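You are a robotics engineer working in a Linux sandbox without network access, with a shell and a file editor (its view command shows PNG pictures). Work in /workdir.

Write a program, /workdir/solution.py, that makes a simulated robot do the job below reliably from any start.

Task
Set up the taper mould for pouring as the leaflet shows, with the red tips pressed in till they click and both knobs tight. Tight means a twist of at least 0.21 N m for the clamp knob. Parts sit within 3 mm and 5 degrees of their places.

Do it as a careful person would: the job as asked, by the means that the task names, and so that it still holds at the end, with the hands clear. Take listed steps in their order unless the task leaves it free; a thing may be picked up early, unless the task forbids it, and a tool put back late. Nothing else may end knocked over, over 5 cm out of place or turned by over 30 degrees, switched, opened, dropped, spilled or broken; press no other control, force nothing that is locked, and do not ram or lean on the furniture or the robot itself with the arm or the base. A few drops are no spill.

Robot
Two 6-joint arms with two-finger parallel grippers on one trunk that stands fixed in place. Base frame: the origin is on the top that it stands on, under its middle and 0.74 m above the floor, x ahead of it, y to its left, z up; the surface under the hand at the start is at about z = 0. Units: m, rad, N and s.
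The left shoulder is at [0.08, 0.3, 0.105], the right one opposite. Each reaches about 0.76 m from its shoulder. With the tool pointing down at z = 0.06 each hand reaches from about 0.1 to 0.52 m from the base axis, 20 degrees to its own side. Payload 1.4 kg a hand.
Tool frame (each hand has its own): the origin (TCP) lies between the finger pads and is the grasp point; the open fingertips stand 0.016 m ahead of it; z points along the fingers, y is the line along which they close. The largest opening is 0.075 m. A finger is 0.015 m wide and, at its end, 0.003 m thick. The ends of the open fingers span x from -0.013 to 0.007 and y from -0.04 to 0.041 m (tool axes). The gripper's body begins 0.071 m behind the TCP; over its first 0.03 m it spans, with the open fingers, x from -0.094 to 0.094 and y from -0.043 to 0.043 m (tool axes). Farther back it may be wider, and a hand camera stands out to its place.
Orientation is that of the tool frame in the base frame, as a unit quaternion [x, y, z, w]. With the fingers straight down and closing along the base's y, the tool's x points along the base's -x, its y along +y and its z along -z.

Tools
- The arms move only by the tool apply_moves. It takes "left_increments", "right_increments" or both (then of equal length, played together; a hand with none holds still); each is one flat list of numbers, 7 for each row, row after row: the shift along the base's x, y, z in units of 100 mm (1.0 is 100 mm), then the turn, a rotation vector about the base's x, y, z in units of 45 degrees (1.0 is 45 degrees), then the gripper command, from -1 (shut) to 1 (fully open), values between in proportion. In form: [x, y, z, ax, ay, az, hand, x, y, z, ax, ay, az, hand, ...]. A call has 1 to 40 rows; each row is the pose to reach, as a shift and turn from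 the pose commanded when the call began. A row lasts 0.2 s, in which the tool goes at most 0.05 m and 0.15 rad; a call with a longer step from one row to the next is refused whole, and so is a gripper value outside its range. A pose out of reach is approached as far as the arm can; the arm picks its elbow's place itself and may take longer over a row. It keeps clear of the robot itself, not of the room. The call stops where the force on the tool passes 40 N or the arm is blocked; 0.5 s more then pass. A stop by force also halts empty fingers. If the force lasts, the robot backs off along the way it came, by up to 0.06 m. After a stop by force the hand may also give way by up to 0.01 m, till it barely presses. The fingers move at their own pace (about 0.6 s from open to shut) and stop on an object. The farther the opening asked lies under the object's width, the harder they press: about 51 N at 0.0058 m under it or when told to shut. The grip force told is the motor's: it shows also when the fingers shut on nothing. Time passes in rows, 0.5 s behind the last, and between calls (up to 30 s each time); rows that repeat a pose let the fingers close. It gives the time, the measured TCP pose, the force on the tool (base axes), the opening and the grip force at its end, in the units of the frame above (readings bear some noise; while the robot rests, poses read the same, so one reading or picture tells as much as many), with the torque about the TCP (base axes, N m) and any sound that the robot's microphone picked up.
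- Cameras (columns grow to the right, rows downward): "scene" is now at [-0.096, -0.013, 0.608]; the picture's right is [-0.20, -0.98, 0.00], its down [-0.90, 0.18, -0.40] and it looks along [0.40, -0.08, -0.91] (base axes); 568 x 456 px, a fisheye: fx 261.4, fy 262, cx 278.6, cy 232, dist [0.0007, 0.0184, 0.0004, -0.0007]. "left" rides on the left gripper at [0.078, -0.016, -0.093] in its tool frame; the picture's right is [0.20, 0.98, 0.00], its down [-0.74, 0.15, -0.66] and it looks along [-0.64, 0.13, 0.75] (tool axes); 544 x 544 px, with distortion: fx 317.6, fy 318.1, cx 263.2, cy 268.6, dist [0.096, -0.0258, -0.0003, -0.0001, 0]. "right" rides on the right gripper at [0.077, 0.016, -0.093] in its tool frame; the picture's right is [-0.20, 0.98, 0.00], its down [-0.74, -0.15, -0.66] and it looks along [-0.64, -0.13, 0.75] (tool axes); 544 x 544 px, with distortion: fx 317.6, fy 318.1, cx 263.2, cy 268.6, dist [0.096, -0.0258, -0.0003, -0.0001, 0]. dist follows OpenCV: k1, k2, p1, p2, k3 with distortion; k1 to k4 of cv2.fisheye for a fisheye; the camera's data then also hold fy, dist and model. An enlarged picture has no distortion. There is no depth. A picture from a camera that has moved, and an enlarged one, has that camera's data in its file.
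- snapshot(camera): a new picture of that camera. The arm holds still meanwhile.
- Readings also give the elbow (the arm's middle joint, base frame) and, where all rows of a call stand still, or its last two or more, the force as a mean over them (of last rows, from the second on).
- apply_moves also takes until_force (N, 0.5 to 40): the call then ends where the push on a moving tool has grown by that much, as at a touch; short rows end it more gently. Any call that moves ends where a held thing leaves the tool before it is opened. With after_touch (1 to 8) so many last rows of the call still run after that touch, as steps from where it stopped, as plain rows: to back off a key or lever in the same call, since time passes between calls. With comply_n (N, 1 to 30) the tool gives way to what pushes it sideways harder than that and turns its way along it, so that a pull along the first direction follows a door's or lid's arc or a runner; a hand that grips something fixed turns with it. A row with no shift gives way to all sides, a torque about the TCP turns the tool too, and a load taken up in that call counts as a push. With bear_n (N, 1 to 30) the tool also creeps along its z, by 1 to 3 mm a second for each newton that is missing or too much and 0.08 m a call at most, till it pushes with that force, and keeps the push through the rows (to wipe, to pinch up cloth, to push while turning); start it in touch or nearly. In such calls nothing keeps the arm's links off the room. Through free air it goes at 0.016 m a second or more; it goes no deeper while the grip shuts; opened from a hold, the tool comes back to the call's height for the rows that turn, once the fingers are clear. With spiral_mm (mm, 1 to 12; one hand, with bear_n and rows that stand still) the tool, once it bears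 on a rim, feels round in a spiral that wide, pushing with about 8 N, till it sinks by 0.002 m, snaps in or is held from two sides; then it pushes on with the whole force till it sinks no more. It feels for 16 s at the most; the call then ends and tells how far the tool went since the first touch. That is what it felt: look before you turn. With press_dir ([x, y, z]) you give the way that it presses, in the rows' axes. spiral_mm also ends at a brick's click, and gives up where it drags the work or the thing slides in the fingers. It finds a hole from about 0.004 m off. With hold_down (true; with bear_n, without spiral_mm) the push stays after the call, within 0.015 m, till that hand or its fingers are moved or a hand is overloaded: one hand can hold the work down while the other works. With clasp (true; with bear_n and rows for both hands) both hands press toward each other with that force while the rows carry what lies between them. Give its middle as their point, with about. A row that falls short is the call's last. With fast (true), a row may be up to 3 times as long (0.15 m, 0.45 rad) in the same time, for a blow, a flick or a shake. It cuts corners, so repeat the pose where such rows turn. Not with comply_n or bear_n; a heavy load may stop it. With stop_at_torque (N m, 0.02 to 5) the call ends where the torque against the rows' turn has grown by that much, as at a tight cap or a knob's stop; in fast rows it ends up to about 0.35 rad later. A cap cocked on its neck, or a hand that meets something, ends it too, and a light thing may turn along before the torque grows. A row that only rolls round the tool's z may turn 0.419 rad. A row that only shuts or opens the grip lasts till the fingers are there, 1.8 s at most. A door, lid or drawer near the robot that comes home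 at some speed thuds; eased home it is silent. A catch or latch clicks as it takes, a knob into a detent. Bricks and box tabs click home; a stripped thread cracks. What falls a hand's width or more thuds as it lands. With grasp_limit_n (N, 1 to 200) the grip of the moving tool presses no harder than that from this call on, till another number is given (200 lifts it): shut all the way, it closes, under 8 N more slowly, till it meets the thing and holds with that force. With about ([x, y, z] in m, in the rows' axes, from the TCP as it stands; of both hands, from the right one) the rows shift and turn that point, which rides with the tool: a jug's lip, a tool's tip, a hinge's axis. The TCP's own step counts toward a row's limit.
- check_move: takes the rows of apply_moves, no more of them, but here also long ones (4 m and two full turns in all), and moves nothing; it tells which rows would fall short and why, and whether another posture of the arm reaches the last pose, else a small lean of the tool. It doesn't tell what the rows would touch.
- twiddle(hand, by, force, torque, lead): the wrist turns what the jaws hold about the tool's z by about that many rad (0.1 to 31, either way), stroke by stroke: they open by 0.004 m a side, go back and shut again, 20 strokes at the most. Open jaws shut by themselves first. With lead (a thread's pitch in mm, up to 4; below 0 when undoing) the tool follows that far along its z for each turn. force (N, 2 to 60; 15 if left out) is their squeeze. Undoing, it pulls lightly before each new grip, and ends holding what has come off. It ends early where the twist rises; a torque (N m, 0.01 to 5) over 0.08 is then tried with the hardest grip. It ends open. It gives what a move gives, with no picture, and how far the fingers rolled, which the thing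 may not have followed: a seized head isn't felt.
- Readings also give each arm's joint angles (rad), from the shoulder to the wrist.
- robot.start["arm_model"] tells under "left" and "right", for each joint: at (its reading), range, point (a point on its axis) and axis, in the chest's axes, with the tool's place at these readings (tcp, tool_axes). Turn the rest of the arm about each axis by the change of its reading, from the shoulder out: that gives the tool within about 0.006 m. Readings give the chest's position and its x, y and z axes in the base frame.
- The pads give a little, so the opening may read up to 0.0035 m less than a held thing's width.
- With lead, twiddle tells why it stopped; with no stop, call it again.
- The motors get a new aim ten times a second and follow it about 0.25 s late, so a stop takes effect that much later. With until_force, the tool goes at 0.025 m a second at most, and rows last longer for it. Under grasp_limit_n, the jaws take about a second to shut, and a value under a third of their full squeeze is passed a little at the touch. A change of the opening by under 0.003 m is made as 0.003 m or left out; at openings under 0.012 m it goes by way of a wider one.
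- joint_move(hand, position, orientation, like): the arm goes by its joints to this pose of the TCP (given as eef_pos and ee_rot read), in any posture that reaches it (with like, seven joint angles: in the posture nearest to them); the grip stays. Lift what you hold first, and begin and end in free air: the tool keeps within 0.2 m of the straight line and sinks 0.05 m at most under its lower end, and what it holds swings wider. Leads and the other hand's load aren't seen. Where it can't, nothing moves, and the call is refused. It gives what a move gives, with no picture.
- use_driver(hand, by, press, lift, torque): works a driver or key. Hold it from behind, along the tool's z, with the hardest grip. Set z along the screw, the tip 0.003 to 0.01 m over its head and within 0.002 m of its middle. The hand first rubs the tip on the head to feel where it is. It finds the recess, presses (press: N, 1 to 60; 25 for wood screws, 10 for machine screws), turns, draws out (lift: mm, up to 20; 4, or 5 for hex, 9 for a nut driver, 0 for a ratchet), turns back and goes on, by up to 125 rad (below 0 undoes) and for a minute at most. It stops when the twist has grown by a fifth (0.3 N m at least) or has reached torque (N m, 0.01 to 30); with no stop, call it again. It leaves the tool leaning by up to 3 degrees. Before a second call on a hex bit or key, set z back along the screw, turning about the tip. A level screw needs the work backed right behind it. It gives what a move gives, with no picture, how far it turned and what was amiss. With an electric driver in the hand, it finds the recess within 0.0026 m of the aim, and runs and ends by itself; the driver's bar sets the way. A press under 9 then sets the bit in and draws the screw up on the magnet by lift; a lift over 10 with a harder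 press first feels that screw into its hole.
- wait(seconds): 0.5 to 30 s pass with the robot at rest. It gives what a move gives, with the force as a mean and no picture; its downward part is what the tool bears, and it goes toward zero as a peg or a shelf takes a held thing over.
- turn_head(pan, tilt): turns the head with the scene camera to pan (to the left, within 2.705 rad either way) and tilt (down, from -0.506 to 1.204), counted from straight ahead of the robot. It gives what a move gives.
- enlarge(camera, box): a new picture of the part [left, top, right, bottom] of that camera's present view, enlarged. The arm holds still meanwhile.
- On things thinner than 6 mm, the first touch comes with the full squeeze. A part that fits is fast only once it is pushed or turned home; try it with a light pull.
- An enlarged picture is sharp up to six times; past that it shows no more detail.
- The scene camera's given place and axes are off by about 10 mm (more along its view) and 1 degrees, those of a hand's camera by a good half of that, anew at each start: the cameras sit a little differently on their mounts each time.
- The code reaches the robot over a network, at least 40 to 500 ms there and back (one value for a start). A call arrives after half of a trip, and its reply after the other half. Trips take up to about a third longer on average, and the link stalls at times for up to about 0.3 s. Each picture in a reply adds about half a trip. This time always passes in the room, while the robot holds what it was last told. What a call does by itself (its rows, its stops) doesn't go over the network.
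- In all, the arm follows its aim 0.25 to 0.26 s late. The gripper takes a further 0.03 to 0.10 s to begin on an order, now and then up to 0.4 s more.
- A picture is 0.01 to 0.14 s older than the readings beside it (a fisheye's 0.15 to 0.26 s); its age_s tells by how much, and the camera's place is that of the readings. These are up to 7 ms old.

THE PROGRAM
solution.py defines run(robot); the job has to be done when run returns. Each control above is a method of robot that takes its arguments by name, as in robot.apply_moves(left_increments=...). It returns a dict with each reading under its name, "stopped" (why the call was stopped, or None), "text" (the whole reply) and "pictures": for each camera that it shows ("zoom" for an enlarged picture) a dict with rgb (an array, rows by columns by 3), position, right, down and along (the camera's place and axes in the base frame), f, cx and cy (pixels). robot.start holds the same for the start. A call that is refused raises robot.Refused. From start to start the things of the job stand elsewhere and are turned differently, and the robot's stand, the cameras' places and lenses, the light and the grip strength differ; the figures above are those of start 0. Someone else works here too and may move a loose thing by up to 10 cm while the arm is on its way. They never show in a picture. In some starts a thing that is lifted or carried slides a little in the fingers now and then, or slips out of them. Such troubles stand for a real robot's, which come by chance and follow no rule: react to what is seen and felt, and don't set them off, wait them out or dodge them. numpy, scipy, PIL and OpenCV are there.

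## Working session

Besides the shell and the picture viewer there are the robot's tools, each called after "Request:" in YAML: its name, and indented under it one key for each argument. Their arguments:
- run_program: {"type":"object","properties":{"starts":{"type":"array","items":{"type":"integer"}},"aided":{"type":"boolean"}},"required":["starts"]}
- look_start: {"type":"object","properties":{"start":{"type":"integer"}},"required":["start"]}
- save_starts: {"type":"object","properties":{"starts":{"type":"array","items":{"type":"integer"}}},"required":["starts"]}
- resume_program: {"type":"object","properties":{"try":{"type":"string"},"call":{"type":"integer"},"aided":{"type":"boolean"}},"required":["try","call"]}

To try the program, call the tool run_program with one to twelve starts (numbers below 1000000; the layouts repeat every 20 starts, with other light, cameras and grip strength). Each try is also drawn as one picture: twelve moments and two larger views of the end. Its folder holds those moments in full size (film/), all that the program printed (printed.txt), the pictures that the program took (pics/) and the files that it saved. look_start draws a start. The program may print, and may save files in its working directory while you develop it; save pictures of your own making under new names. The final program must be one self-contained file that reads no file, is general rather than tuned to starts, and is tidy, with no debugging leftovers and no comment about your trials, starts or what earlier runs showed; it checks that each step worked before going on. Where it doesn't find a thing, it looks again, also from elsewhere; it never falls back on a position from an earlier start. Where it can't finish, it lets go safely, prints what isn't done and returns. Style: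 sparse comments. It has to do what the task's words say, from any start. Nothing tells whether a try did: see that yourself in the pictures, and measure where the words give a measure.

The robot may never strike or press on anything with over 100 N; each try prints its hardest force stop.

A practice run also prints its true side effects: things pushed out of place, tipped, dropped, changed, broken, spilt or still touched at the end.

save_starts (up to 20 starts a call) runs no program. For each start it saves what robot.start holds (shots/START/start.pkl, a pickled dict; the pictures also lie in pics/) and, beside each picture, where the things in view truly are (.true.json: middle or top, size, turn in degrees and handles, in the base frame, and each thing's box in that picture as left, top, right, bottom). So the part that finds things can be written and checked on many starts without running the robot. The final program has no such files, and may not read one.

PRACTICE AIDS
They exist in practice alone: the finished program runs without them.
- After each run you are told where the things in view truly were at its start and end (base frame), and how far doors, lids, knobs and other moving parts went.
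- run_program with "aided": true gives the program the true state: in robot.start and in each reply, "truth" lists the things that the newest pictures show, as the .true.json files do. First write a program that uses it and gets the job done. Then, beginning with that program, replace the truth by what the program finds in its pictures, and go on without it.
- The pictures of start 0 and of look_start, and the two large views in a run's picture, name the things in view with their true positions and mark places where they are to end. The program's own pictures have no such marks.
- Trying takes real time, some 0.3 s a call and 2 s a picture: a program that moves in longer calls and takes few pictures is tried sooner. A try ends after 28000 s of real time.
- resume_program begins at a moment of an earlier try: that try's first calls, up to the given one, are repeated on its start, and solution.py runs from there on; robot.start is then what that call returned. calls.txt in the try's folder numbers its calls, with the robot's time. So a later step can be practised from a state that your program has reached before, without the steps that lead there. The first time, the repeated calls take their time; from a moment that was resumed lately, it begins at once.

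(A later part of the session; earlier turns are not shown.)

```bash
cd /workdir && sed -n 1,370p src/7_job.py
```

```text
# ---------------------------------------------------------------- choosing grips

LEANS = np.array([-36, -28, -20, -10, 0, 10, 20, 30, 38, 46, 54, 63, 75]) * DEG
SLANTS = np.array([-36, -30, -22, -10, 5, 20, 35]) * DEG
RIGHTING = {TIP: 66 * DEG, KNOB: 66 * DEG, TUBE: 90 * DEG}
BACK, HOVER = 0.035, 0.009
ROOMY, SNUG = 0.016, 0.008
LOBE = KNOB.period
DEAR = 8


def grips(body):
    """Tool poses in a part's frame, each with what speaks against it."""
    kind, tilt, found = body.kind, tilt_of(body.T), []
    if body.lies():
        for hold, side, lean in itertools.product((kind.core, kind.holds[0]), (1, -1), SLANTS):
            rise = max(13 * MM - at(kind.resting(0, 0, 0, tilt), hold)[2], 0)
            T = aim(hold + rise * spin(1, side * tilt)[2], 0, side * tilt + lean)
            found.append((T, lean ** 2 + 20 * length(hold - kind.core)))
    else:
        for (hold, drawback), lean in itertools.product(zip(kind.holds, kind.drawbacks), LEANS):
            found.append((aim(hold, 0, lean), lean ** 2 + drawback))
    return [(T @ pose(-PAD), cost) for T, cost in found]


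def rate_grips(room, arm, body, T, tools, lift, opening, pitch, press=0):
    """For each tool pose in the part's frame, its best turn about the part's axis: the cost, the angle and the postures."""
    best, options, postures = [(math.inf, 0.0, [])] * len(tools), [], []
    pitch = math.pi if body.kind.long or abs(T[2, 2]) < 0.97 else pitch
    for (k, G), turn in itertools.product(enumerate(tools), np.arange(0, 6.28, pitch)):
        tool = T @ flat(0, 0, 0, turn) @ G
        poses = [shifted(tool, lift * UP), tool, backed(tool, BACK)]
        strokes = [turned(tool, a * LOBE * UP, T[:3, 3]) for a in (-0.6, 0.6, -1.1, 1.1) if body.kind is KNOB and T[2, 3] > 0.1]
        qs = list(itertools.takewhile(lambda q: q is not None, (arm.ik(P, 0.04) for P in poses + strokes[:2])))
        if len(qs) == len(poses + strokes[:2]):
            options.append((k, turn, any(arm.ik(P, 0.04) is None for P in strokes[2:])))
            postures.append(qs)
    if not options:
        return best
    Q = np.array(postures)
    d = room.clearance(arm, Q.reshape(-1, 6), opening, body).reshape(*Q.shape[:2], -1).min(1)
    margin = np.minimum(Q - arm.low, arm.high - Q).min(1)
    margin[:, 2] = np.minimum(margin[:, 2], (Q[..., 2].min(1) - CRANK) / 2.5)
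    near, give = (1 - ramp(d, 0, 0.016)) ** 2, arm.leverage(Q[:, 1:2]) * press / STIFFNESS
    cost = 2 * near.max(1) + 0.3 * near.sum(1) + 3000 * np.maximum(-d.min(1), 0)
    cost += 2 * ((1 - ramp(margin, 0.04, 0.5)) ** 2).sum(1) + 0.5 * (Q[:, 1, 4] - math.pi / 2) ** 2 + 0.1 * Q[:, 1, 5] ** 2
    cost += (length(give[:, 0, 3:]) / (10 * DEG)) ** 2.5
    Q = np.concatenate([Q, Q[:, 1:2] - give], 1)
    cost += 6 * room.risk(arm, Q.reshape(-1, 6)).reshape(Q.shape[:2]).max(1)
    for (k, turn, cramped), c, qs in zip(options, np.where(d.min(1) > -2.5 * MM, cost, math.inf), Q):
        if c + 2 * cramped < best[k][0]:
            best[k] = c + 2 * cramped, turn, qs
    return best


def rate_picks(room, arm, body, tools):
    pitch = LOBE if body.kind is KNOB and (body.seated or not body.failures) else 15 * DEG
    return rate_grips(room, arm, body, body.world(), tools, body.kind.draw, body.kind.width + ROOMY, pitch)


def rate_places(room, arm, body, goal, tools, ledge, press):
    return rate_grips(room, arm, body, goal, tools, ledge + HOVER + 5 * MM, body.kind.width + SNUG, 10 * DEG, press)


def plan(room, body, goal, ledge, press):
    """The cost, the arm and the grip that suit best both where the part is and where it goes."""
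    tools, costs = zip(*grips(body))
    for _ in range(12):
        choices = []
        for arm in room.arms:
            picks, places = rate_picks(room, arm, body, tools), rate_places(room, arm, body, goal, tools, ledge, press)
            whims = room.rng.exponential(0.7 * min(body.failures, 3), len(tools))
            choices += [(cost + pick[0] + 1.5 * place[0] + whim, arm, flat(0, 0, 0, pick[1]) @ G, [*pick[2], *place[2]])
                        for G, cost, pick, place, whim in zip(tools, costs, picks, places, whims)]
        cost, arm, G, postures = min(choices, key=lambda choice: choice[0])
        if cost == math.inf or room.allows(arm, np.array(postures)):
            return cost, arm, G
    return math.inf, arm, G


# ---------------------------------------------------------------- putting a part in

CREEP, PIVOT = doubt(0.8, 0.3, 0.8, 0.3, 0.8, 0.3), doubt(0.3, 0.1, 0.3, 0.1, 1.5, 0.1)
# A knob's drop for a radian, the height at which it is just clear of the trough, and the twist to read (N m).
SINK, LOOSE, TIGHT = 1.25 * MM / (2 * math.pi), 123.9 * MM, 0.45


class Way:
    """The straight way of the held part down to a seat on its guide, or on the table."""

    def __init__(self, room, arm, guide, seat, ledge, press):
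        self.room, self.arm, self.body, self.kind = room, arm, arm.held, arm.held.kind
        self.guide, self.seat, self.ledge, self.press = guide, seat, ledge, press
        self.end = np.array([0.9 * self.kind.corners[-1, 0] * self.kind.long, 0, 0])
        yaw = yaw_of(self.miss())
        self.seat = seat @ flat(0, 0, 0, yaw - wrap(yaw, self.kind.period) if self.kind.period else yaw)

    def goal(self):
        return self.guide.world() @ self.seat if self.guide else self.seat

    def tool(self, height, x=0.0, y=0.0, yaw=0.0):
        return self.goal() @ flat(x, y, height, yaw) @ inv(self.body.T)

    def miss(self):
        return inv(self.goal()) @ self.body.world()

    def slant(self):
        """How far a long part's end is above its middle."""
        return self.miss()[2, :3] @ self.end

    def height(self):
        return self.miss()[2, 3] + max(abs(self.slant()) - 1.2 * MM, 0)

    def entered(self, least=2.5 * MM):
        depth = self.ledge - self.miss()[2, 3] - abs(self.slant())
        return depth > least and length(at(self.miss(), depth * UP)[:2]) < 4 * MM

    def caught(self):
        return abs(self.slant()) > 3 * MM and not self.entered()

    def home(self, slack=2 * MM):
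        return self.height() < slack and length(at(self.miss(), self.ledge * UP)[:2]) < (4 if self.kind.long else 6) * MM

    def report(self, what):  # dev
        m, arm = unstep(self.miss()), self.arm  # dev
        note(what, (m[:3] / MM).round(1), (m[3:] / DEG).round(1), "F", arm.reply[arm.hand + "_ft_force"], "Mz", arm.twist(), "gap %.1f" % (arm.gap / MM), sounds(arm.reply), *true_of(self.body))  # dev

    def hover(self, gap=HOVER):
        top = self.ledge + gap
        lifted = shifted(self.arm.world(), max(top - self.miss()[2, 3] + abs(self.slant()), 0) * UP)
        self.arm.line(lifted, self.tool(top + 0.45 * gap), self.tool(top), pace=0.003, thrust=0)

    def land(self):
        """Comes down lightly on the mouth of the hole."""
        self.arm.line(self.tool(self.ledge - (2 if self.kind is TIP else 4) * MM), pace=0.002, thrust=0)
        self.report("  land")  # dev

    def lower(self):
        """Goes down, pressing as hard as the part resists, till it is home or stuck."""
        arm, force, stride, stalls = self.arm, 0.0, (4 if self.kind.long else 8) * MM, 0
        for _ in range(30):
            before = self.height()
            goal = min(max(before - stride, -3 * MM), before - 3 * MM)
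            ran = arm.line(self.tool(goal), pace=0.003, thrust=force)
            if self.kind.long and self.guide and before > self.ledge - 9 * MM:
                self.watch()
            self.report("  lower %.0f" % force)  # dev
            gained = before - self.height()
            stalls += self.height() < 1.5 * MM and gained < MM
            force = max(force + max(0.7 * (self.height() - goal) / MM, 2.5 if gained < MM else -4), 0)
            stride = np.clip(1.5 * gained, 4 * MM, 0.016)
            stuck = not ran or force > self.press or stalls > (self.kind is TUBE) or self.guide and self.caught()
            if stuck or self.height() < -7 * MM or not arm.holds():
                break
        arm.relax()

    def click(self):
        """Grips harder and presses till the part snaps in. Tells whether that was heard."""
        arm = self.arm
        arm.grip(30)
        for share in (0.4, 0.62, 0.82, 1.0):
            ran = arm.line(self.tool(0), thrust=share * self.press)
            self.report("  press %.0f" % (share * self.press))  # dev
            clicked = arm.heard("snap", "click")
            if clicked or not ran:
                break
        arm.relax()
        arm.grip(self.kind.squeeze)
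        return clicked

    def feel(self):
        """Feels round for the hole under a light push."""
        height, turns = self.height() - 2 * MM, np.linspace(0, 6 * math.pi, 34)
        self.arm.line(*[self.tool(height, r * math.cos(a), r * math.sin(a), self.kind.long * 5 * r * math.sin(1.6 * a))
                        for a, r in zip(turns, np.linspace(0.5, 2.5, 34) * MM)], self.tool(height), thrust=2.5)
        self.report("felt")  # dev

    def sweep(self):
        """Levels a long part that is caught at one end, while it swings that end across its place."""
        pivot, level = at(self.body.world(), -np.sign(self.slant()) * self.end), self.tool(self.miss()[2, 3])
        self.arm.line(turned(self.arm.world(), -DEG * UP, pivot), turned(level, DEG * UP, pivot), level, pace=0.0006, thrust=0)
        self.watch()
        self.report("swept")  # dev

    def watch(self):
        """Sees how far a long part has tipped between the pads."""
        if self.arm.holds():
            self.body.loosen(self.arm.play(PIVOT))
            self.room.check(self.arm.camera, self.body, *self.arm.slips())


class Thread:
    """Screws a knob down its post, stroke by stroke, with the hand leaning as it holds it."""

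    def __init__(self, room, arm, knob, seat, G):
        self.room, self.arm, self.knob, self.seat = room, arm, knob, seat
        self.G = shifted(G, KNOB.holds[0] - at(G, PAD))
        low, high = self.leeway(-1), self.leeway(1)
        stroke = min(high - low, LOBE * np.clip((high - low + 0.15) // LOBE, 1, 3))
        self.end = np.clip(-stroke / 2, low, high - stroke)
        self.start = self.end + stroke
        note("strokes", low / DEG, high / DEG, stroke / DEG)  # dev

    def tool(self, yaw):
        return self.room.base.world() @ self.seat @ flat(0, 0, 0, yaw) @ self.G

    def yaw(self):
        return yaw_of(inv(self.room.base.world() @ self.seat) @ self.arm.world() @ inv(self.G))

    def leeway(self, side):
        """How far the hand can swing round the post to one side."""
        for yaw in side * np.arange(0, 1.6, 0.05):
            q = self.arm.ik(self.tool(yaw + 0.1 * side), 0.02)
            if q is None or self.room.clearance(self.arm, q[None], KNOB.width + ROOMY, self.knob).min() < -3 * MM:
                break
            if side * yaw > 0.6 * LOBE and self.room.risk(self.arm, q[None])[0] > 0.3:
                break
        return yaw

    def turn(self, start, end, pace, **options):
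        yaws = np.linspace(start, end, 2 + int(abs(end - start) / pace))[1:]
        return self.arm.follow([self.arm.reach(self.tool(yaw)) for yaw in yaws], 0, **options)

    def engage(self, way, back):
        """Turns the held knob back that far and then on, pressing lightly. Tells whether it then resists a pull."""
        arm, yaws = self.arm, np.r_[np.arange(0, back, 0.13), np.arange(back, self.end, -0.13), self.end]
        arm.follow([arm.reach(way.tool(0, yaw=yaw)) for yaw in yaws], 2.5)
        way.report("engage")  # dev
        before = way.height()
        arm.line(way.tool(before + 6 * MM, yaw=self.end), pace=0.002, thrust=0)
        way.report("pull")  # dev
        rise = way.height() - before
        arm.line(way.tool(before, yaw=self.end), pace=0.003, thrust=0)
        return rise < 3.5 * MM

    def sink(self, start):
        """Takes in how far a stroke from that angle has brought the knob down."""
        angle = self.yaw() - start
        self.seat = shifted(self.seat, SINK * angle * UP)
        self.knob.put(flat(*self.seat[:3, 3], yaw_of(self.knob.T) + angle), spread(0.2, 6, 0.1, 0.3), self.room.base)

    def watch(self):
        """Checks that the knob has sunk as reckoned."""
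        room, knob = self.room, self.knob
        view = room.look(self.arm.camera, [room.base.corners(), knob.corners()])
        room.check(self.arm.camera, room.base, spread(2, 1, 0.1, 0.1), view=view)
        knob.loosen(spread(0.3, 10, 3, 0.5))
        room.check(self.arm.camera, knob, stricter=0.15)
        note("  knob at", knob.T[:3, 3] / MM, "reckoned", self.seat[2, 3] / MM)  # dev
        if abs(knob.T[2, 3] - self.seat[2, 3]) > 2.5 * MM:
            self.seat[2, 3] = min(knob.T[2, 3], KNOB.seats[0][2])

    def tighten(self):
        """Grips hard and goes on in small steps. Tells whether the twist is there."""
        arm, yaw, easy = self.arm, self.yaw(), 0
        arm.grip(60)
        while yaw > self.end and easy < 4 and arm.twist() < TIGHT:
            yaw -= (0.6 + 7 * np.clip(TIGHT - arm.twist(), 0, 0.35)) * DEG
            arm.follow([arm.reach(self.tool(yaw))] * 2, 0)
            note("  tighten %.1f %.1f" % (yaw / DEG, self.yaw() / DEG), arm.twist(), arm.gap / MM, sounds(arm.reply))  # dev
            easy += arm.twist() < 0.15
        tight = arm.twist() >= TIGHT
        arm.relax()
        return tight

    def screw(self):
        """Goes on till the knob is tight, but stays near the other's height, so that the trough isn't tipped."""
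        arm, knob, top = self.arm, self.knob, self.seat[2, 3]
        other = next(body for body in self.room.parts[KNOB] if body is not knob)
        floor = min(other.T[2, 3], top) - 1.2 * MM if other.seated else LOOSE
        for count in range(int(60 / max(self.start - self.end, 0.5))):
            arm.opening, left = KNOB.width + 0.012, (self.seat[2, 3] - floor) / SINK
            if knob.sure or left < 0.2:
                break
            self.turn(self.yaw(), self.start, 0.14)
            if count % 5 == 1:
                self.watch()
            arm.opening, pace = 0.0, 0.14 if self.seat[2, 3] > LOOSE + 0.2 * MM else 0.055
            free = self.turn(self.start, max(self.end, self.start - left), pace, stop_at_torque=0.2, grasp_limit_n=30)
            note("stroke", count, "z %.2f yaw %.0f" % (self.seat[2, 3] / MM, self.yaw() / DEG), arm.reply[arm.hand + "_ft_force"], arm.twist(), arm.gap / MM, sounds(arm.reply), *true_of(knob))  # dev
            if arm.gap < KNOB.width - 5 * MM:
                knob.seated = False
                knob.lose()
                raise Trouble("the knob has come off its post")
            knob.sure = not free and self.tighten()
            self.sink(self.start)
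        other.sure &= top - self.seat[2, 3] < 25 * DEG * SINK
        note("SCREWED", knob.sure, self.seat[2, 3] / MM, "turned", (top - self.seat[2, 3]) / SINK / DEG)  # dev
        arm.opening = KNOB.width + 0.012
        self.turn(self.yaw(), 0, 0.14)
        arm.let_go(arm.opening, BACK)


# ---------------------------------------------------------------- the job

class Job:
    def __init__(self, robot):
        self.robot, self.room = robot, Room(robot)
        self.finder, self.origin, self.part, self.patience = Finder(self.room), None, None, 0

    def begin(self):
        for arm in self.room.arms:
            arm.follow(np.linspace(arm.posture(), PARK, 19)[1:])
        self.room.turn_head(0.0, 1.1)
        self.finder.search((BASE, BLOCK, RACK) + ORDER)
        state(self.room)  # dev
        for arm in self.room.arms:
            if self.room.base.known and not arm.calibrated:
                self.attempt(self.room.calibrate, arm)
        self.finder.map_fixtures()

    def busy(self):
        return next((arm for arm in self.room.arms if arm.held), None)

    def approach(self, arm, body, G):
        """Brings the open hand round a part."""
        room, kind = self.room, body.kind
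        room.park(room.other(arm))
        if not arm.calibrated:
            room.calibrate(arm)
        arm.opening = min(kind.width + ROOMY, WIDEST)
        room.travel(arm, arm.reach(backed(body.world() @ G, BACK)))
        view, holder = room.look(arm.camera, [kin.corners() for kin in room.family(body.parent or body)]), body.parent
        if holder and room.check(arm.camera, holder, NUDGED, view=view) is False and not room.check(room.scene, holder):
            raise Trouble(f"the {holder.kind.name} is not where it was")
        seen = room.check(arm.camera, body, spread(6, 4 + 10 * (kind is KNOB), 2, 1), view=view, stricter=-0.12 * body.lies())
        if self.finder.reconsider(view, body):
            raise Trouble(f"the {kind.name} lies otherwise than it seemed")
        if not seen and not body.seated:
            body.lose()
            raise Trouble(f"the {kind.name} is not where it was")
        state(room, [body])  # dev
        for back, pace in ((0.7 * BACK, 0.006), (0.012, 0.004)):
            tool = body.world() @ G
            if not arm.line(backed(tool, back), tool, pace=pace):
                room.barred[arm].append(arm.reach(tool))
                raise Trouble(f"the hand is stopped short of the {kind.name}")
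            room.check(arm.camera, body)
            note("at grip", unstep(inv(body.world() @ G) @ arm.world())[:3] / MM)  # dev
            if apart(body.world() @ G, arm.world())[0] < 1.5 * MM:
                break

    def pick(self, arm, body, G, draw):
        self.part, kind = body, body.kind
        self.approach(arm, body, G)
        arm.grip(kind.squeeze)
        note("shut", arm.gap / MM, arm.reply[arm.hand + "_grip_force"])  # dev
        if not kind.width - 7 * MM < arm.gap < kind.width + 4 * MM:
            body.lose()
            raise Trouble(f"the {kind.name} is not gripped")
        self.origin, self.patience = (body.parent, body.T, inv(G)), body.failures + 2
        body.attach(arm)
        arm.held = body
        self.centre(arm)
        arm.line(shifted(arm.world(), draw * UP), pace=0.005, thrust=0)
        self.room.check(arm.camera, body, *arm.slips())
        note("in hand", unstep(inv(G) @ inv(body.T))[:3] / MM, unstep(inv(G) @ inv(body.T))[3:] / DEG, "gap %.1f" % (arm.gap / MM), *true_of(body))  # dev

    def centre(self, arm):
        """Takes in that the jaws have centred and squared what they hold."""
        body = arm.held

        def residual(T):
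            hold = at(inv(T), PAD) * [body.kind.long, 0, 1]
            return np.array([at(T, hold)[1], T[1, 2], T[1, 0] * body.kind.long])

        body.loosen(adjoint(pose(at(inv(body.T), PAD))) @ spread(2.7, 1 + 2 * body.kind.long, 0.7, 1))
        body.constrain(residual, [0.4 * MM, 0.5 * DEG, 0.5 * DEG])
```

```bash
cd /workdir && sed -n 371,720p src/7_job.py
```

```text
    def sight(self, way):
        """Looks at the held part and its place, with the hand's camera and from above. Tells whether both are seen."""
        room, arm, body, guide = self.room, way.arm, way.body, way.guide
        if not arm.holds():
            raise Trouble(f"the {body.kind.name} has slipped out")
        spots = [body.corners(), at(way.goal(), body.kind.corners[[0, -1]] * 1.5)]
        place_seen = part_seen = False
        for camera, wide in ((arm.camera, True), (arm.camera, False), (room.scene, True)):
            view = room.look(camera, np.vstack(spots + [guide.corners()] * wide))
            if wide:
                place_seen |= bool(room.check(camera, room.base, spread(2, 1, 0.1, 0.1), view=view))
            if guide is not room.base or not wide:
                room.check(camera, guide, view=view)
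            part_seen |= bool(room.check(camera, body, *arm.slips(), view=view))
        return place_seen and part_seen

    def carry(self, arm, guide, seat, ledge, press):
        """Brings the held part over a seat, turned as suits the arm."""
        room, body = self.room, arm.held
        if not arm.holds():
            raise Trouble(f"the {body.kind.name} has slipped out")
        way = Way(room, arm, guide, seat, ledge, press)
        cost, turn, _ = rate_places(room, arm, body, way.goal(), [inv(body.T)], ledge, press)[0]
        if cost == math.inf:
            return None
        way.seat = way.seat @ flat(0, 0, 0, turn)
        room.travel(arm, arm.reach(way.tool(ledge + HOVER + 5 * MM)))
        return way

    def insert(self, way):
        """Gets the held part as far in as it will go. Tells whether it is home."""
        kind, clicked = way.kind, False
        for again in range(4):
            if not way.entered():
                way.hover(2 * MM if again and kind is TUBE else HOVER)  # a wedged tube would lift the brace
            if not self.sight(way) and not way.entered():
                raise Trouble(f"the {kind.name} or its place is not seen")
            way.report("hover")  # dev
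            if not way.entered():
                way.land()
            if kind is TIP:
                clicked = way.click()
            else:
                way.lower()
                if way.height() > 2.5 * MM and way.arm.holds():
                    way.sweep() if way.caught() else way.feel()
                    way.lower()
            way.body.loosen(way.arm.play(CREEP))
            self.sight(way)
            way.report("down")  # dev
            if clicked or way.home():
                return clicked or kind is not TIP
        if not way.entered(1.2 * MM if kind is TUBE else 2.5 * MM):
            way.hover()
            self.put_down(way.arm)
            raise Trouble(f"the {kind.name} doesn't go in")
        return False

    def release(self, way):
        way.body.attach(way.guide)
        way.arm.held = None
        way.arm.let_go(way.kind.width + SNUG, BACK)

    def place(self, arm, guide, seat):
        room, body, kind = self.room, arm.held, arm.held.kind
        way = Way(room, arm, guide, seat, kind.ledge, kind.press)
        if not way.entered():
            way = self.carry(arm, guide, seat, kind.ledge, kind.press)
        if way is None:
            self.put_down(arm)
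            raise Trouble(f"the {kind.name} can't be put in as it is held")
        if kind is KNOB:
            return self.screw_on(way)
        home = self.insert(way)
        self.release(way)
        body.loosen(spread(1, 1, 2))
        seen = any(room.check(camera, body, spread(2, 2, 6)) for camera in (arm.camera, room.scene))
        way.report("released")  # dev
        if not (home or way.home(2.5 * MM)):
            raise Trouble(f"the {kind.name} is not right down")
        note("SEATED", kind.name, "" if seen else "UNSEEN")  # dev
        self.seat(body, way.seat, guide)

    def seat(self, body, seat, guide):
        body.put(seat, spread(body.kind.play, 0.1, 0.3, 0.1), guide)
        body.seated = True

    def screw_on(self, way):
        thread = Thread(self.room, way.arm, way.body, way.seat, inv(way.body.T))
        for back in (0, thread.start, thread.start):
            self.insert(way)
            if thread.engage(way, back):
                break
        self.seat(way.body, way.seat @ flat(0, 0, 0, back), way.guide)
        way.arm.held = None
        thread.sink(back)
        thread.screw()

    def clamp(self):
        """Tightens the higher of the knobs that may still give."""
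        room = self.room
        self.part = knob = max((body for body in room.parts[KNOB] if not body.sure), key=lambda body: body.T[2, 3])
        place = knob.T[:3, 3].copy()
        cost, arm, G = plan(room, knob, knob.world(), 0, 0)
        note("==== CLAMP", arm.hand, "cost %.1f lean %.0f" % (cost, 180 - tilt_of(G) / DEG), place / MM)  # dev
        if cost == math.inf:
            raise Trouble("the knob is out of reach")
        self.approach(arm, knob, G)
        Thread(room, arm, knob, flat(*place, yaw_of(knob.T)), G).screw()

    def inspect(self, kind):
        """Looks over the parts from above; one that has come up again is to be pressed home anew."""
        room = self.room
        self.withdraw()
        room.check(room.scene, room.base, NUDGED)
        for body in room.parts[kind]:
            seat = body.T
            body.loosen(spread(0.4, 0.5, 5))
            seen = room.check(room.scene, body)
            body.sure = body.seated = seen is not False and body.T[2, 3] < seat[2, 3] + 3 * MM
            note("INSPECT", kind.name, seen, unstep(inv(seat) @ body.T)[:3] / MM, body.sure, *true_of(body))  # dev
            if body.sure:
                self.seat(body, seat, body.parent)

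    def stand(self, arm, holder, T):
        """Stands the held part in a holder or on the table. Tells whether it could."""
        body = arm.held
        way = self.carry(arm, holder, T, body.kind.draw - 8 * MM if holder else 0, 4)
        if not way:
            return False
        way.hover()
        way.lower()
        if holder and not way.entered():
            way.feel()
            way.lower()
            if not way.entered():
                way.hover()
                return False
        self.release(way)
        body.put(way.seat, spread(1.5, 1.5, 0.1, 0.1), holder)
        return True

    def lay(self, arm, spot):
        """Lets the held part go at a slant on the table, to be looked for anew. Tells whether it could."""
        body, G = arm.held, inv(arm.held.T)
        level = flat(0, 0, 0, math.atan2(G[0, 1], G[1, 1])) @ G
        cost, _, postures = rate_places(self.room, arm, body, spot, [level], 0, 0)[0]
        if cost == math.inf:
            return False
        self.room.travel(arm, postures[0])
        arm.line(arm.fk(postures[1]), pace=0.003, thrust=0)
        arm.held, body.T, body.parent = None, pose(), None
        body.lose()
        arm.let_go(body.kind.width + ROOMY, BACK)
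        return True

    def put_down(self, arm, spot=None):
        """Sets the held part on a spot or back where it was, else on the bare table; if need be, askew as it is held."""
        body = arm.held
        places = [self.origin[:2] if spot is None else (None, spot)]
        places += [(None, T) for T in self.room.free_spots(body, PIN.rests[0] * (body.kind is PIN))[:50]]
        for grip, (holder, T) in itertools.product((body.T, self.origin[2]), places):
            body.T = grip
            if self.lay(arm, T) if toppled(T) else self.stand(arm, holder, T):
                return
        raise Trouble(f"there is no place for the {body.kind.name}")

    def prospect(self, body, goals):
        """What it would cost to bring a part to a goal with the mould at its full height."""
        room, shadow = self.room, self.room.parts[SHADOW][0]
        if ORDER.index(body.kind) > ORDER.index(TUBE):
            shadow.put(room.base.T, spread(0, 0))
        cost = min(plan(room, body, goal, body.kind.ledge, body.kind.press)[0] for goal in goals)
        shadow.known = False
        return cost

    def outlook(self, body, spot, goals):
        """What it would cost to go on from a spot, once the part has come to rest there."""
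        kind, was = body.kind, (body.T, body.parent)
        place = (*at(spot, kind.core)[:2], math.atan2(-spot[0, 1], spot[1, 1]))
        tilt = min(kind.rests, key=lambda rest: abs(rest - tilt_of(spot)), default=0)
        body.T, body.parent = kind.resting(*place, tilt), None
        if tilt and kind in RIGHTING:
            cost = DEAR + plan(self.room, body, kind.resting(*place, tilt - RIGHTING[kind]), 0, 0)[0]
        else:
            cost = self.prospect(body, goals)
        body.T, body.parent = was
        return cost

    def relay(self, body, goals, limit=math.inf):
        """Moves a part to a spot from which a hand can bring it to a goal at less than that cost. Tells whether it did.

        A part that has fallen over is turned toward upright on the way; failing that, it is laid down more handily.
        """
        room, kind, options = self.room, body.kind, []
        tilts = [tilt_of(body.T)] if body.lies() else [0.0] * (kind is not PIN)
        if body.lies() and kind in RIGHTING:
            tilts.insert(0, tilts[0] - RIGHTING[kind])
        for tilt in tilts:
            spots = [] if options else room.free_spots(body, tilt * toppled(spin(1, tilt)))
            for spot in [spots[k] for k in room.rng.permutation(len(spots))[:60]]:
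                cost, arm, G = plan(room, body, spot, 0, 0)
                onward = self.outlook(body, spot, goals) if cost < math.inf else math.inf
                options += [(cost + onward, arm, G, spot)] * int(onward < limit)
                if len(options) == 8:
                    break
        if options:
            cost, arm, G, spot = min(options, key=lambda option: option[0])
            note("==== RELAY", body.kind.name, arm.hand, cost, spot[:2, 3], yaw_of(spot) / DEG, tilt_of(spot) / DEG, "lean %.0f" % (180 - tilt_of(G) / DEG))  # dev
            self.pick(arm, body, G, kind.draw)
            self.put_down(arm, spot)
        return bool(options)

    def make_room(self):
        """Moves aside what the growing mould would put out of reach."""
        room = self.room
        for body in room.parts[TROUGH] + room.parts[KNOB] + room.parts[BRIDGE]:
            under = room.base.world() @ pose(TROUGH.seats[0] * (body.kind is BRIDGE))
            goals = [under @ pose(seat) for seat in body.kind.seats]
            if body.known and self.prospect(body, goals) > 20 and room.base.kind.shape.distance(at(inv(room.base.T), body.corners())).min() < 0.08:
                self.relay(body, goals)

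    def pairs(self, kind):
        """Waiting parts and free seats, those on the left first; a part that is half in keeps its seat."""
        room = self.room
        guide, parts = room.parts[kind.guide][0], room.parts[kind]
        waiting = sorted((b for b in parts if b.found() and not b.seated), key=lambda b: (b.parent is not guide, b.failures, -b.middle()[1]))
        seats = sorted(map(pose, kind.seats), key=lambda seat: -(guide.world() @ seat)[1, 3])
        users = [[b for b in parts if b.found() and b.parent is guide and length(b.T[:2, 3] - seat[:2, 3]) < 0.015] for seat in seats]
        return [(body, seat) for body in waiting for seat, user in zip(seats, users)
                if body in user or not user and body.parent is not guide]

    def fit(self, kind):
        """Brings one part of a kind into place."""
        room = self.room
        self.finder.search([BASE, kind] + [holder for holder in HOLDERS if HOLDERS[holder][0] is kind])
        guide, pairs = room.parts[kind.guide][0], self.pairs(kind)
        if not pairs or not guide.found():
            raise Trouble(f"no {kind.name if guide.found() else guide.kind.name} is found")
        arm = self.busy()
        if arm and (arm.held.kind is not kind or arm.held.failures >= self.patience):
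            return self.put_down(arm)
        if arm:
            return self.place(arm, guide, next(seat for body, seat in pairs if body is arm.held))
        choices, limit = [], DEAR if kind is TIP else 1e3
        for body, seat in pairs:
            if not choices or best[0] > (limit if body is pairs[0][0] else 1e3):
                choices.append((*plan(room, body, guide.world() @ seat, kind.ledge, kind.press), body, seat))
                best = min(choices, key=lambda choice: choice[0])
        cost, arm, G, body, seat = best
        note("==== PLAN", kind.name, arm.hand, "cost %.1f lean %.0f" % (cost, 180 - tilt_of(G) / DEG), seat[0, 3])  # dev
        self.part, waiting = body, body.parent is not guide
        if body.lies():
            cost, limit = cost + 2 * DEAR * (kind in RIGHTING), 2 * DEAR
        if cost > limit and waiting and self.relay(body, [guide.world() @ seat], cost - 3):
            return
        if cost == math.inf:
            raise Trouble(f"the {kind.name} is out of reach")
        self.pick(arm, body, G, kind.draw * waiting)
        self.place(arm, guide, seat)

    def lose(self, arm):
        """Takes in that the held part is gone: into its place if it was over that, else perhaps back where it was."""
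        body, (holder, T) = arm.held, self.origin[:2]
        note("LOST", body.kind.name, body.middle(), [(t["centre"], t["tilt"]) for t in DEV["rec"].truth if t["name"] == NAMES[body.kind.name]])  # dev
        guide = self.room.parts[body.kind.guide][0]
        over = inv(guide.world()) @ body.world()
        for seat in body.kind.seats:
            if length(over[:2, 3] - seat[:2]) < 8 * MM and not toppled(over):
                holder, T = guide, flat(*seat, yaw_of(over))
        body.put(T, spread(3, 3, 4 if holder is guide else 0.3, 0.5), holder)
        body.lose()
        arm.held = None

    def withdraw(self):
        """Takes both arms out of the way; only a part that is held stays in the hand."""
        for arm in self.room.arms:
            if arm.held and not arm.holds():
                self.lose(arm)
            if not arm.held and arm.opening == 0:
                arm.relax()
                arm.let_go(arm.gap + 0.012, BACK)
        for arm in sorted(self.room.arms, key=lambda arm: arm.world()[2, 3]):
            self.room.park(arm)

    def attempt(self, action, *args):
        """Does a step; where it fails, clears the view and takes stock."""
        for retry in range(4):
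            try:
                if retry:
                    self.withdraw()
                    self.finder.review()
                else:
                    action(*args)
                break
            except (Trouble, self.robot.Refused) as trouble:
                print("Looking again:", trouble)
                note("!!!! TROUBLE", trouble)  # dev
                if self.part:
                    self.part.failures += 1
        halt() if retry else 0  # dev

    def assemble(self):
        for kind in ORDER:
            parts = self.room.parts[kind]
            if kind is BRACE and not parts[0].seated:
                self.attempt(self.make_room)
            for _ in range(2 * kind.count + 9):
                if self.finder.vain > 2:
                    break
                if not all(body.seated for body in parts):
                    checkpoint(self, kind)  # dev
                    self.attempt(self.fit, kind)
                elif not all(body.sure for body in parts):
                    self.attempt(self.clamp) if kind is KNOB else self.attempt(self.inspect, kind)
            if not all(body.seated for body in parts):
                raise Trouble(f"a {kind.name} could not be fitted")

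    def finish(self):
        if self.busy() and self.busy().holds():
            self.put_down(self.busy())
        self.withdraw()
        self.room.check(self.room.scene, self.room.base)  # dev
        state(self.room)  # dev

    def report(self):
        left = [(sum(not body.sure for body in self.room.parts[kind]), kind.name) for kind in ORDER]
        left = ", ".join(f"{count} x {name}" for count, name in left if count)
        print(f"Not done: {left} still to be fitted." if left else "The mould is set up.")


def run(robot):
    robot = Rec(robot)  # dev
    if resume(robot):  # dev
        return  # dev
    job = Job(robot)
    if "main" in OPT:  # dev
        return globals()[OPT["main"]](job)  # dev
    for stage in (job.begin, job.assemble, job.finish):
        try:
            stage()
        except (Trouble, robot.Refused) as trouble:
            print("Stopped:", trouble)
            note("!!!! STOPPED", trouble)  # dev
    job.report()
```

```bash
cd /workdir && cat src/6_find.py
```

```text
# ---------------------------------------------------------------- finding things on the table

CELL = 0.003
GRID = np.stack(np.meshgrid(np.arange(-0.15, 0.84, CELL), np.arange(-0.9, 1.05, CELL), indexing="ij"), -1)
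CELLS = np.pad(GRID.reshape(-1, 2), ((0, 0), (0, 1)))


def colours(view):
    """How much each pixel looks like each of the colours in the job."""
    r, g, b = np.log(view.soft + 8).transpose(2, 0, 1)
    wood = ramp(r - b, 0.4, 0.55) * ramp(r - g, 0.1, 0.18) * ramp(r - g, 0.62, 0.52) * ramp(g - b, 1.1, 0.95)
    light = g - (np.percentile(g[wood > 0.5], 60) if wood.mean() > 0.03 else np.median(g))
    grey = ramp(r - b, 0.6, 0.4)
    return {"wood": wood * ramp(light, -0.9, -0.6),
            "red": ramp(r - g, 0.75, 1.1),
            "teal": ramp(g - r, 0.0, 0.15) * ramp(b - r, -0.1, 0.05) * ramp(light, 0.3, 0.0),
            "gold": np.maximum(ramp(g - b, 0.9, 1.25) * ramp(r - g, 0.65, 0.5), ramp(g - b, 0.35, 0.5) * ramp(r - g, 0.12, 0.06)),
            "brown": ramp(r - g, 0.25, 0.42) * ramp(r - g, 1.0, 0.8) * ramp(light, -0.35, -0.7),
            "grey": grey,
            "black": grey * ramp(light, -0.25, -0.55),
            "pale": grey * ramp(light, -0.6, -0.2),
            "white": grey * ramp(light, 0.1, 0.4)}


# The patch by which a kind is spotted: colour, height over its foot, half length and half width (mm).
PATCHES = {BASE: ("teal", 10, 170, 40), TIP: ("red", 14, 14, 14), BRACE: ("brown", 7, 165, 22),
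           TUBE: ("black", 100, 8, 8), TROUGH: ("pale", 14, 165, 26), KNOB: ("black", 19, 15, 15),
           BRIDGE: ("gold", 10, 114, 8), PIN: ("white", 146, 7, 7)}
FALLEN = {TUBE: ("grey", 12, 50, 12), PIN: ("white", 7, 8, 8)}


class Survey:
    """Views of the table, laid out as maps from above."""

    def __init__(self, room, views):
        self.room, self.views = room, []
        for view in views:
            T, coarse = view.camera.world(), np.mgrid[0:view.size[1]:6, 0:view.size[0]:6][::-1].transpose(1, 2, 0)
            rays = np.c_[(coarse.reshape(-1, 2) - view.c) / view.f, np.ones(coarse.size // 2)]
            hidden = room.behind_arms(at(T, unit(rays)), view.camera).reshape(coarse.shape[:2])
            maps = {name: cv2.blur(np.uint8(255 * image), (3, 3)) for name, image in colours(view).items()}
            self.views.append((view, maps, cv2.resize(np.uint8(~hidden), tuple(int(n) for n in view.size))))
            del view.rgb, view.soft, view.slopes

    def map(self, colour, height):
        total, weight = np.zeros((2, *GRID.shape[:2]), np.float32)
        for view, maps, free in self.views:
            uv = view.pixel(at(inv(view.camera.world()), CELLS + height * UP).reshape(*GRID.shape[:2], 3))
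            seen = view.inside(uv) * view.sample(uv, free)
            total, weight = total + seen * view.sample(uv, maps[colour]), weight + seen
        return total / np.maximum(255 * weight, 1)

    def spots(self, patch, foot, offsets=(0.0,), count=4):
        """The likeliest places (x, y, yaw) of a part with its foot at that height, or of a row of them."""
        colour, height, long, wide = patch
        image = self.map(colour, foot + height * MM)
        n = int((long + 30 + np.abs(offsets).max() / MM) * MM / CELL)
        x, y = np.mgrid[-n:n + 1, -n:n + 1] * CELL / MM
        best, yaws, found = np.zeros_like(image), np.zeros(image.shape), []
        period = 2 * math.pi if abs(sum(offsets)) > MM else math.pi
        for yaw in np.arange(0, period, 3 * DEG) if long > wide or np.any(offsets) else [0.0]:
            u, v = x * math.cos(yaw) + y * math.sin(yaw), y * math.cos(yaw) - x * math.sin(yaw)
            d = np.min([np.maximum(abs(u - o / MM) - long, abs(v) - wide) if long > wide else np.hypot(u - o / MM, v) - wide
                        for o in offsets], 0)
            inner, band = ramp(d, 2, -1), (d > 7) & (d < 19)
            score = cv2.filter2D(image, -1, inner / inner.sum() - band / band.sum())
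            yaws[score > best] = yaw
            best = np.maximum(best, score)
        best[self.room.walls.distance(CELLS).reshape(best.shape) < 0.012] = 0
        for _ in range(count):
            cell = np.unravel_index(best.argmax(), best.shape)
            if best[cell] > 0.2:
                found.append((*GRID[cell], yaws[cell]))
                note("spot", patch, GRID[cell].round(3), round(yaws[cell] / DEG), round(best[cell], 2)) if OPT.get("spots") else 0  # dev
            P = at(inv(flat(*GRID[cell], 0, yaws[cell])), CELLS)[:, :2]
            best[(length(P / [0.03 + 0.7 * long * MM, 0.036]) < 1).reshape(best.shape)] = 0
        return found

    def add_walls(self):
        """The walls that bound the table, and the top beside it with what lies there."""
        wood = cv2.morphologyEx((self.map("wood", 0) > 0.5).astype(np.uint8), cv2.MORPH_OPEN, np.ones((9, 9))) > 0
        wood &= GRID[..., 0] > 0.05
        if not wood.any():
            raise Trouble("the table is not seen")
        (_, right), (back, left) = np.percentile(GRID[wood], (0.1, 99.9), axis=0) / MM
        self.room.walls = Shape().box(back, 1500, -1500, 1500, 0, 1500).box(-500, 1500, max(left, 395), 1500, 0, 1500)
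        self.room.walls.box(170, back, -1500, right - 20, 0, 70).box(-500, back, -1500, right, -10, 0)
        note("walls", back, left, right)  # dev

    def add_leaflet(self):
        """Whatever large and pale stands on the table, leaning back."""
        room, eye = self.room, self.room.scene.world()[:3, 3]
        pale = (self.map("pale", 0).ravel() > 0.5) & (room.walls.distance(CELLS) > 0.02) & (CELLS[:, 0] > 0.25)
        for body in room.bodies():
            back = inv(body.world())
            pale[pale] = ~body.kind.shape.hides(at(back, CELLS[pale]), at(back, eye), 5 * MM)
        pale = cv2.erode(pale.reshape(GRID.shape[:2]).astype(np.uint8), np.ones((3, 3)))
        count, labels, stats, _ = cv2.connectedComponentsWithStats(pale)
        for k in range(1, count):
            if stats[k, cv2.CC_STAT_AREA] > 0.015 / CELL ** 2:
                P = GRID[labels == k] / MM
                front = np.percentile(P[:, 0], 2)
                foot = P[P[:, 0] < front + 30, 1]
                for z in range(0, 280, 40):
                    room.walls.box(front - 8 + 0.45 * z, front + 220, foot.min() - 10, foot.max() + 10, z, z + 40)
                note("leaflet", front, foot.min(), foot.max())  # dev


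class Finder:
    def __init__(self, room):
        self.room, self.first, self.vain = room, None, 0

    def map_fixtures(self):
        """Lays out walls, leaflet and the brace's rest by what is now known of the head's camera."""
        self.first.add_walls()
        self.first.add_leaflet()
        brace, rest = self.room.parts[BRACE][0], self.room.parts[REST][0]
        if brace.known:
            rest.put(shifted(brace.T, -BRACE.stand * UP), spread(0, 0))

    def scan(self):
        square = np.array([(-1, -1, 0), (-1, 1, 0), (1, -1, 0), (1, 1, 0)]) * 0.21
        centres = itertools.product((0.1, 0.43), (-0.52, -0.16, 0.2, 0.6), (0,))
        return Survey(self.room, (self.room.look(self.room.scene, square + c, 0) for c in centres))

    def taken(self, body, T):
        """Whether it would lie inside something else."""
        middle, family = at(T, body.kind.corners.mean(0, keepdims=True)), self.room.family(body)
        others = [other for other in self.room.bodies() if other not in family and other.kind is not REST]
        margin = max(0.25 * body.kind.width, 4 * MM)
        return self.room.stand.distance(middle)[0] < 0.012 or any(
            other.kind.shape.distance(at(inv(other.world()), middle))[0] < margin for other in others)

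    def load(self, body):
        return [other for group in self.room.parts.values() for other in group if other.parent is body and other.known]

    def rests(self, body, x, y, yaw):
        """The ways in which a part that has strayed may have come to rest at a spot, on the table or on the base."""
        kind, base = body.kind, self.room.base
        ground = (BASE.stand + 0.012) * (BASE.shape.distance(at(inv(base.T), [(x, y, 0.009)]))[0] < 0)
        yaws = yaw + np.arange(1 if kind in (TUBE, BRACE) else 18) * 20 * DEG
        return [kind.resting(x, y, a, tilt, ground) for tilt in kind.rests if body.strayed
                for a in (yaws if math.sin(tilt) > 0.5 else [yaw])]

    def places(self, survey, body):
        """Where a missing body may be, by the colour of its uppermost parts: for each spot, its likely poses."""
        kind, load = body.kind, self.load(body)
        top = max((b for b in load if b.kind.long), key=lambda b: b.T[2, 3], default=None)
        if kind in HOLDERS:
            spots = survey.spots(PATCHES[load[0].kind], load[0].kind.stand, [b.T[0, 3] for b in load], 3)
        elif top:
            spots = survey.spots(PATCHES[top.kind], kind.stand + top.T[2, 3])
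        else:
            spots = survey.spots(PATCHES[kind], kind.stand, count=9 + kind.count)
        if kind is BASE:
            spots = [(x, y, yaw_of(body.T) + wrap(yaw - yaw_of(body.T), math.pi)) for x, y, yaw in spots]
        fallen = survey.spots(FALLEN[kind], 0, count=12) if kind in FALLEN else []
        return ([self.rests(body, *spot) for spot in fallen]
                + [[flat(x, y, kind.stand, yaw)] + self.rests(body, x, y, yaw) * (kind is not PIN) for x, y, yaw in spots])

    def try_places(self, body, places, camera):
        """Looks closely at the spots, and keeps the body in the pose that fits best."""
        room, was, fits = self.room, (body.T, body.parent), []
        for poses in places:
            poses = [T for T in poses if not self.taken(body, T)]
            if poses and (body.kind in HOLDERS or all(fit.share < 0.72 for fit in fits)):
                body.put(poses[0], STILL)
                view = room.look(camera, [kin.corners() for kin in room.family(body)] + [at(T, body.kind.corners) for T in poses])
                fits += [room.suppose(view, body, T) for T in poses]
        for fit in sorted((fit for fit in fits if fit.share), key=lambda fit: -fit.evidence):
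            fit.accept()
            if not self.taken(body, body.T) and (body.kind is not BLOCK or room.check(camera, body)):
                note("FOUND", body.kind.name, "%.2f" % fit.share, body.middle() / MM, tilt_of(body.T) / DEG, yaw_of(body.T) / DEG, *true_of(body))  # dev
                return True
        body.known, (body.T, body.parent) = False, was
        return False

    def reconsider(self, view, body):
        """Takes a look-alike pose that fits a close view better: a hole further on, or another way up. Tells whether it did."""
        if body.kind.long:
            poses = [body.T @ flat(x * MM, 0) for x in ROW if x]
        else:
            poses = self.rests(body, *at(body.T, body.kind.core)[:2], yaw_of(body.T))
        if body.parent or not poses:
            return False
        best = max((self.room.suppose(view, body, T) for T in poses), key=lambda fit: fit.evidence)
        present = self.room.suppose(view, body, body.T)
        note("  alias", body.kind.name, "%.2f %.1f, %.2f %.1f" % (*present[:2], *best[:2]))  # dev
        if best.share < 0.68 or best.evidence < 1.2 * present.evidence + 2:
            return False
        was = body.T
        best.accept()
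        return length(was[:3, 3] - body.T[:3, 3]) > 0.015

    def missing(self, kinds):
        return [body for kind in kinds for body in self.room.parts[kind]
                if not body.known and (kind not in HOLDERS or self.load(body))]

    def find(self, survey, camera):
        for kind in (BASE, BLOCK, RACK, TROUGH, BRACE, BRIDGE, TIP, KNOB, TUBE, PIN):
            for body in self.missing([kind]):
                if body.T[:2, 3].any() or body.parent:
                    loose = body.parent is None
                    body.known = True
                    body.known = body.found() and not (loose and self.taken(body, body.T)) and bool(
                        self.room.check(camera, body, NUDGED, stricter=0.2 * (loose and not kind.long)))
            missing = sorted(self.missing([kind]), key=lambda body: not body.strayed)
            places = self.places(survey, missing[0]) if missing else []
            for body in missing:
                if not self.try_places(body, places, camera):
                    break

    def peer(self, target):
        """Searches round a point with the nearer hand's camera."""
        room = self.room
        arm = room.arms[int(target[1] < 0)]
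        room.park(room.other(arm))
        if room.base.known and not arm.calibrated:
            room.calibrate(arm)
        postures = room.viewpoints(arm, target, (0.25, 0.32))
        if len(postures) and not arm.held:
            steep = (arm.fk(postures) @ arm.camera.T)[:, 2, 2]
            room.travel(arm, postures[(steep + 0.1 * length(postures - arm.posture())).argmin()])
            picture = room.robot.enlarge(camera=arm.hand, box=[0, 0, *map(int, arm.camera.size)])["pictures"]["zoom"]
            self.find(Survey(room, [View(picture, arm.camera)]), arm.camera)

    def search(self, kinds):
        """Looks for whatever is missing till those kinds are found: from above, then with the hands' cameras."""
        room = self.room
        for swing in (0.0, 0.7, -0.7):
            if not self.missing(kinds):
                return
            for arm in room.arms:
                room.park(arm, swing)
            survey = self.scan()
            if not self.first:
                survey.add_walls()
            self.find(survey, room.scene)
            if not self.first:
                self.first = survey
                self.map_fixtures()
        for x, y in ((0.1, 0.47), (0.1, -0.47), (0.42, 0.1), (0.2, 0.1), (0.2, -0.1), (0.42, -0.1), (0.35, 0.4), (0.35, -0.4)):
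            if self.missing(kinds):
                self.peer(np.array([x, y, 0]))
        self.vain += bool(self.missing(kinds))
        for holder in self.missing(HOLDERS):
            for body in self.load(holder):
                body.T, body.parent = pose(), None
                body.lose()

    def review(self):
        """Forgets what is no longer where it was."""
        room = self.room
        for body in room.bodies():
            if body.parent is None and room.check(room.scene, body, NUDGED) is False:
                body.lose()
```

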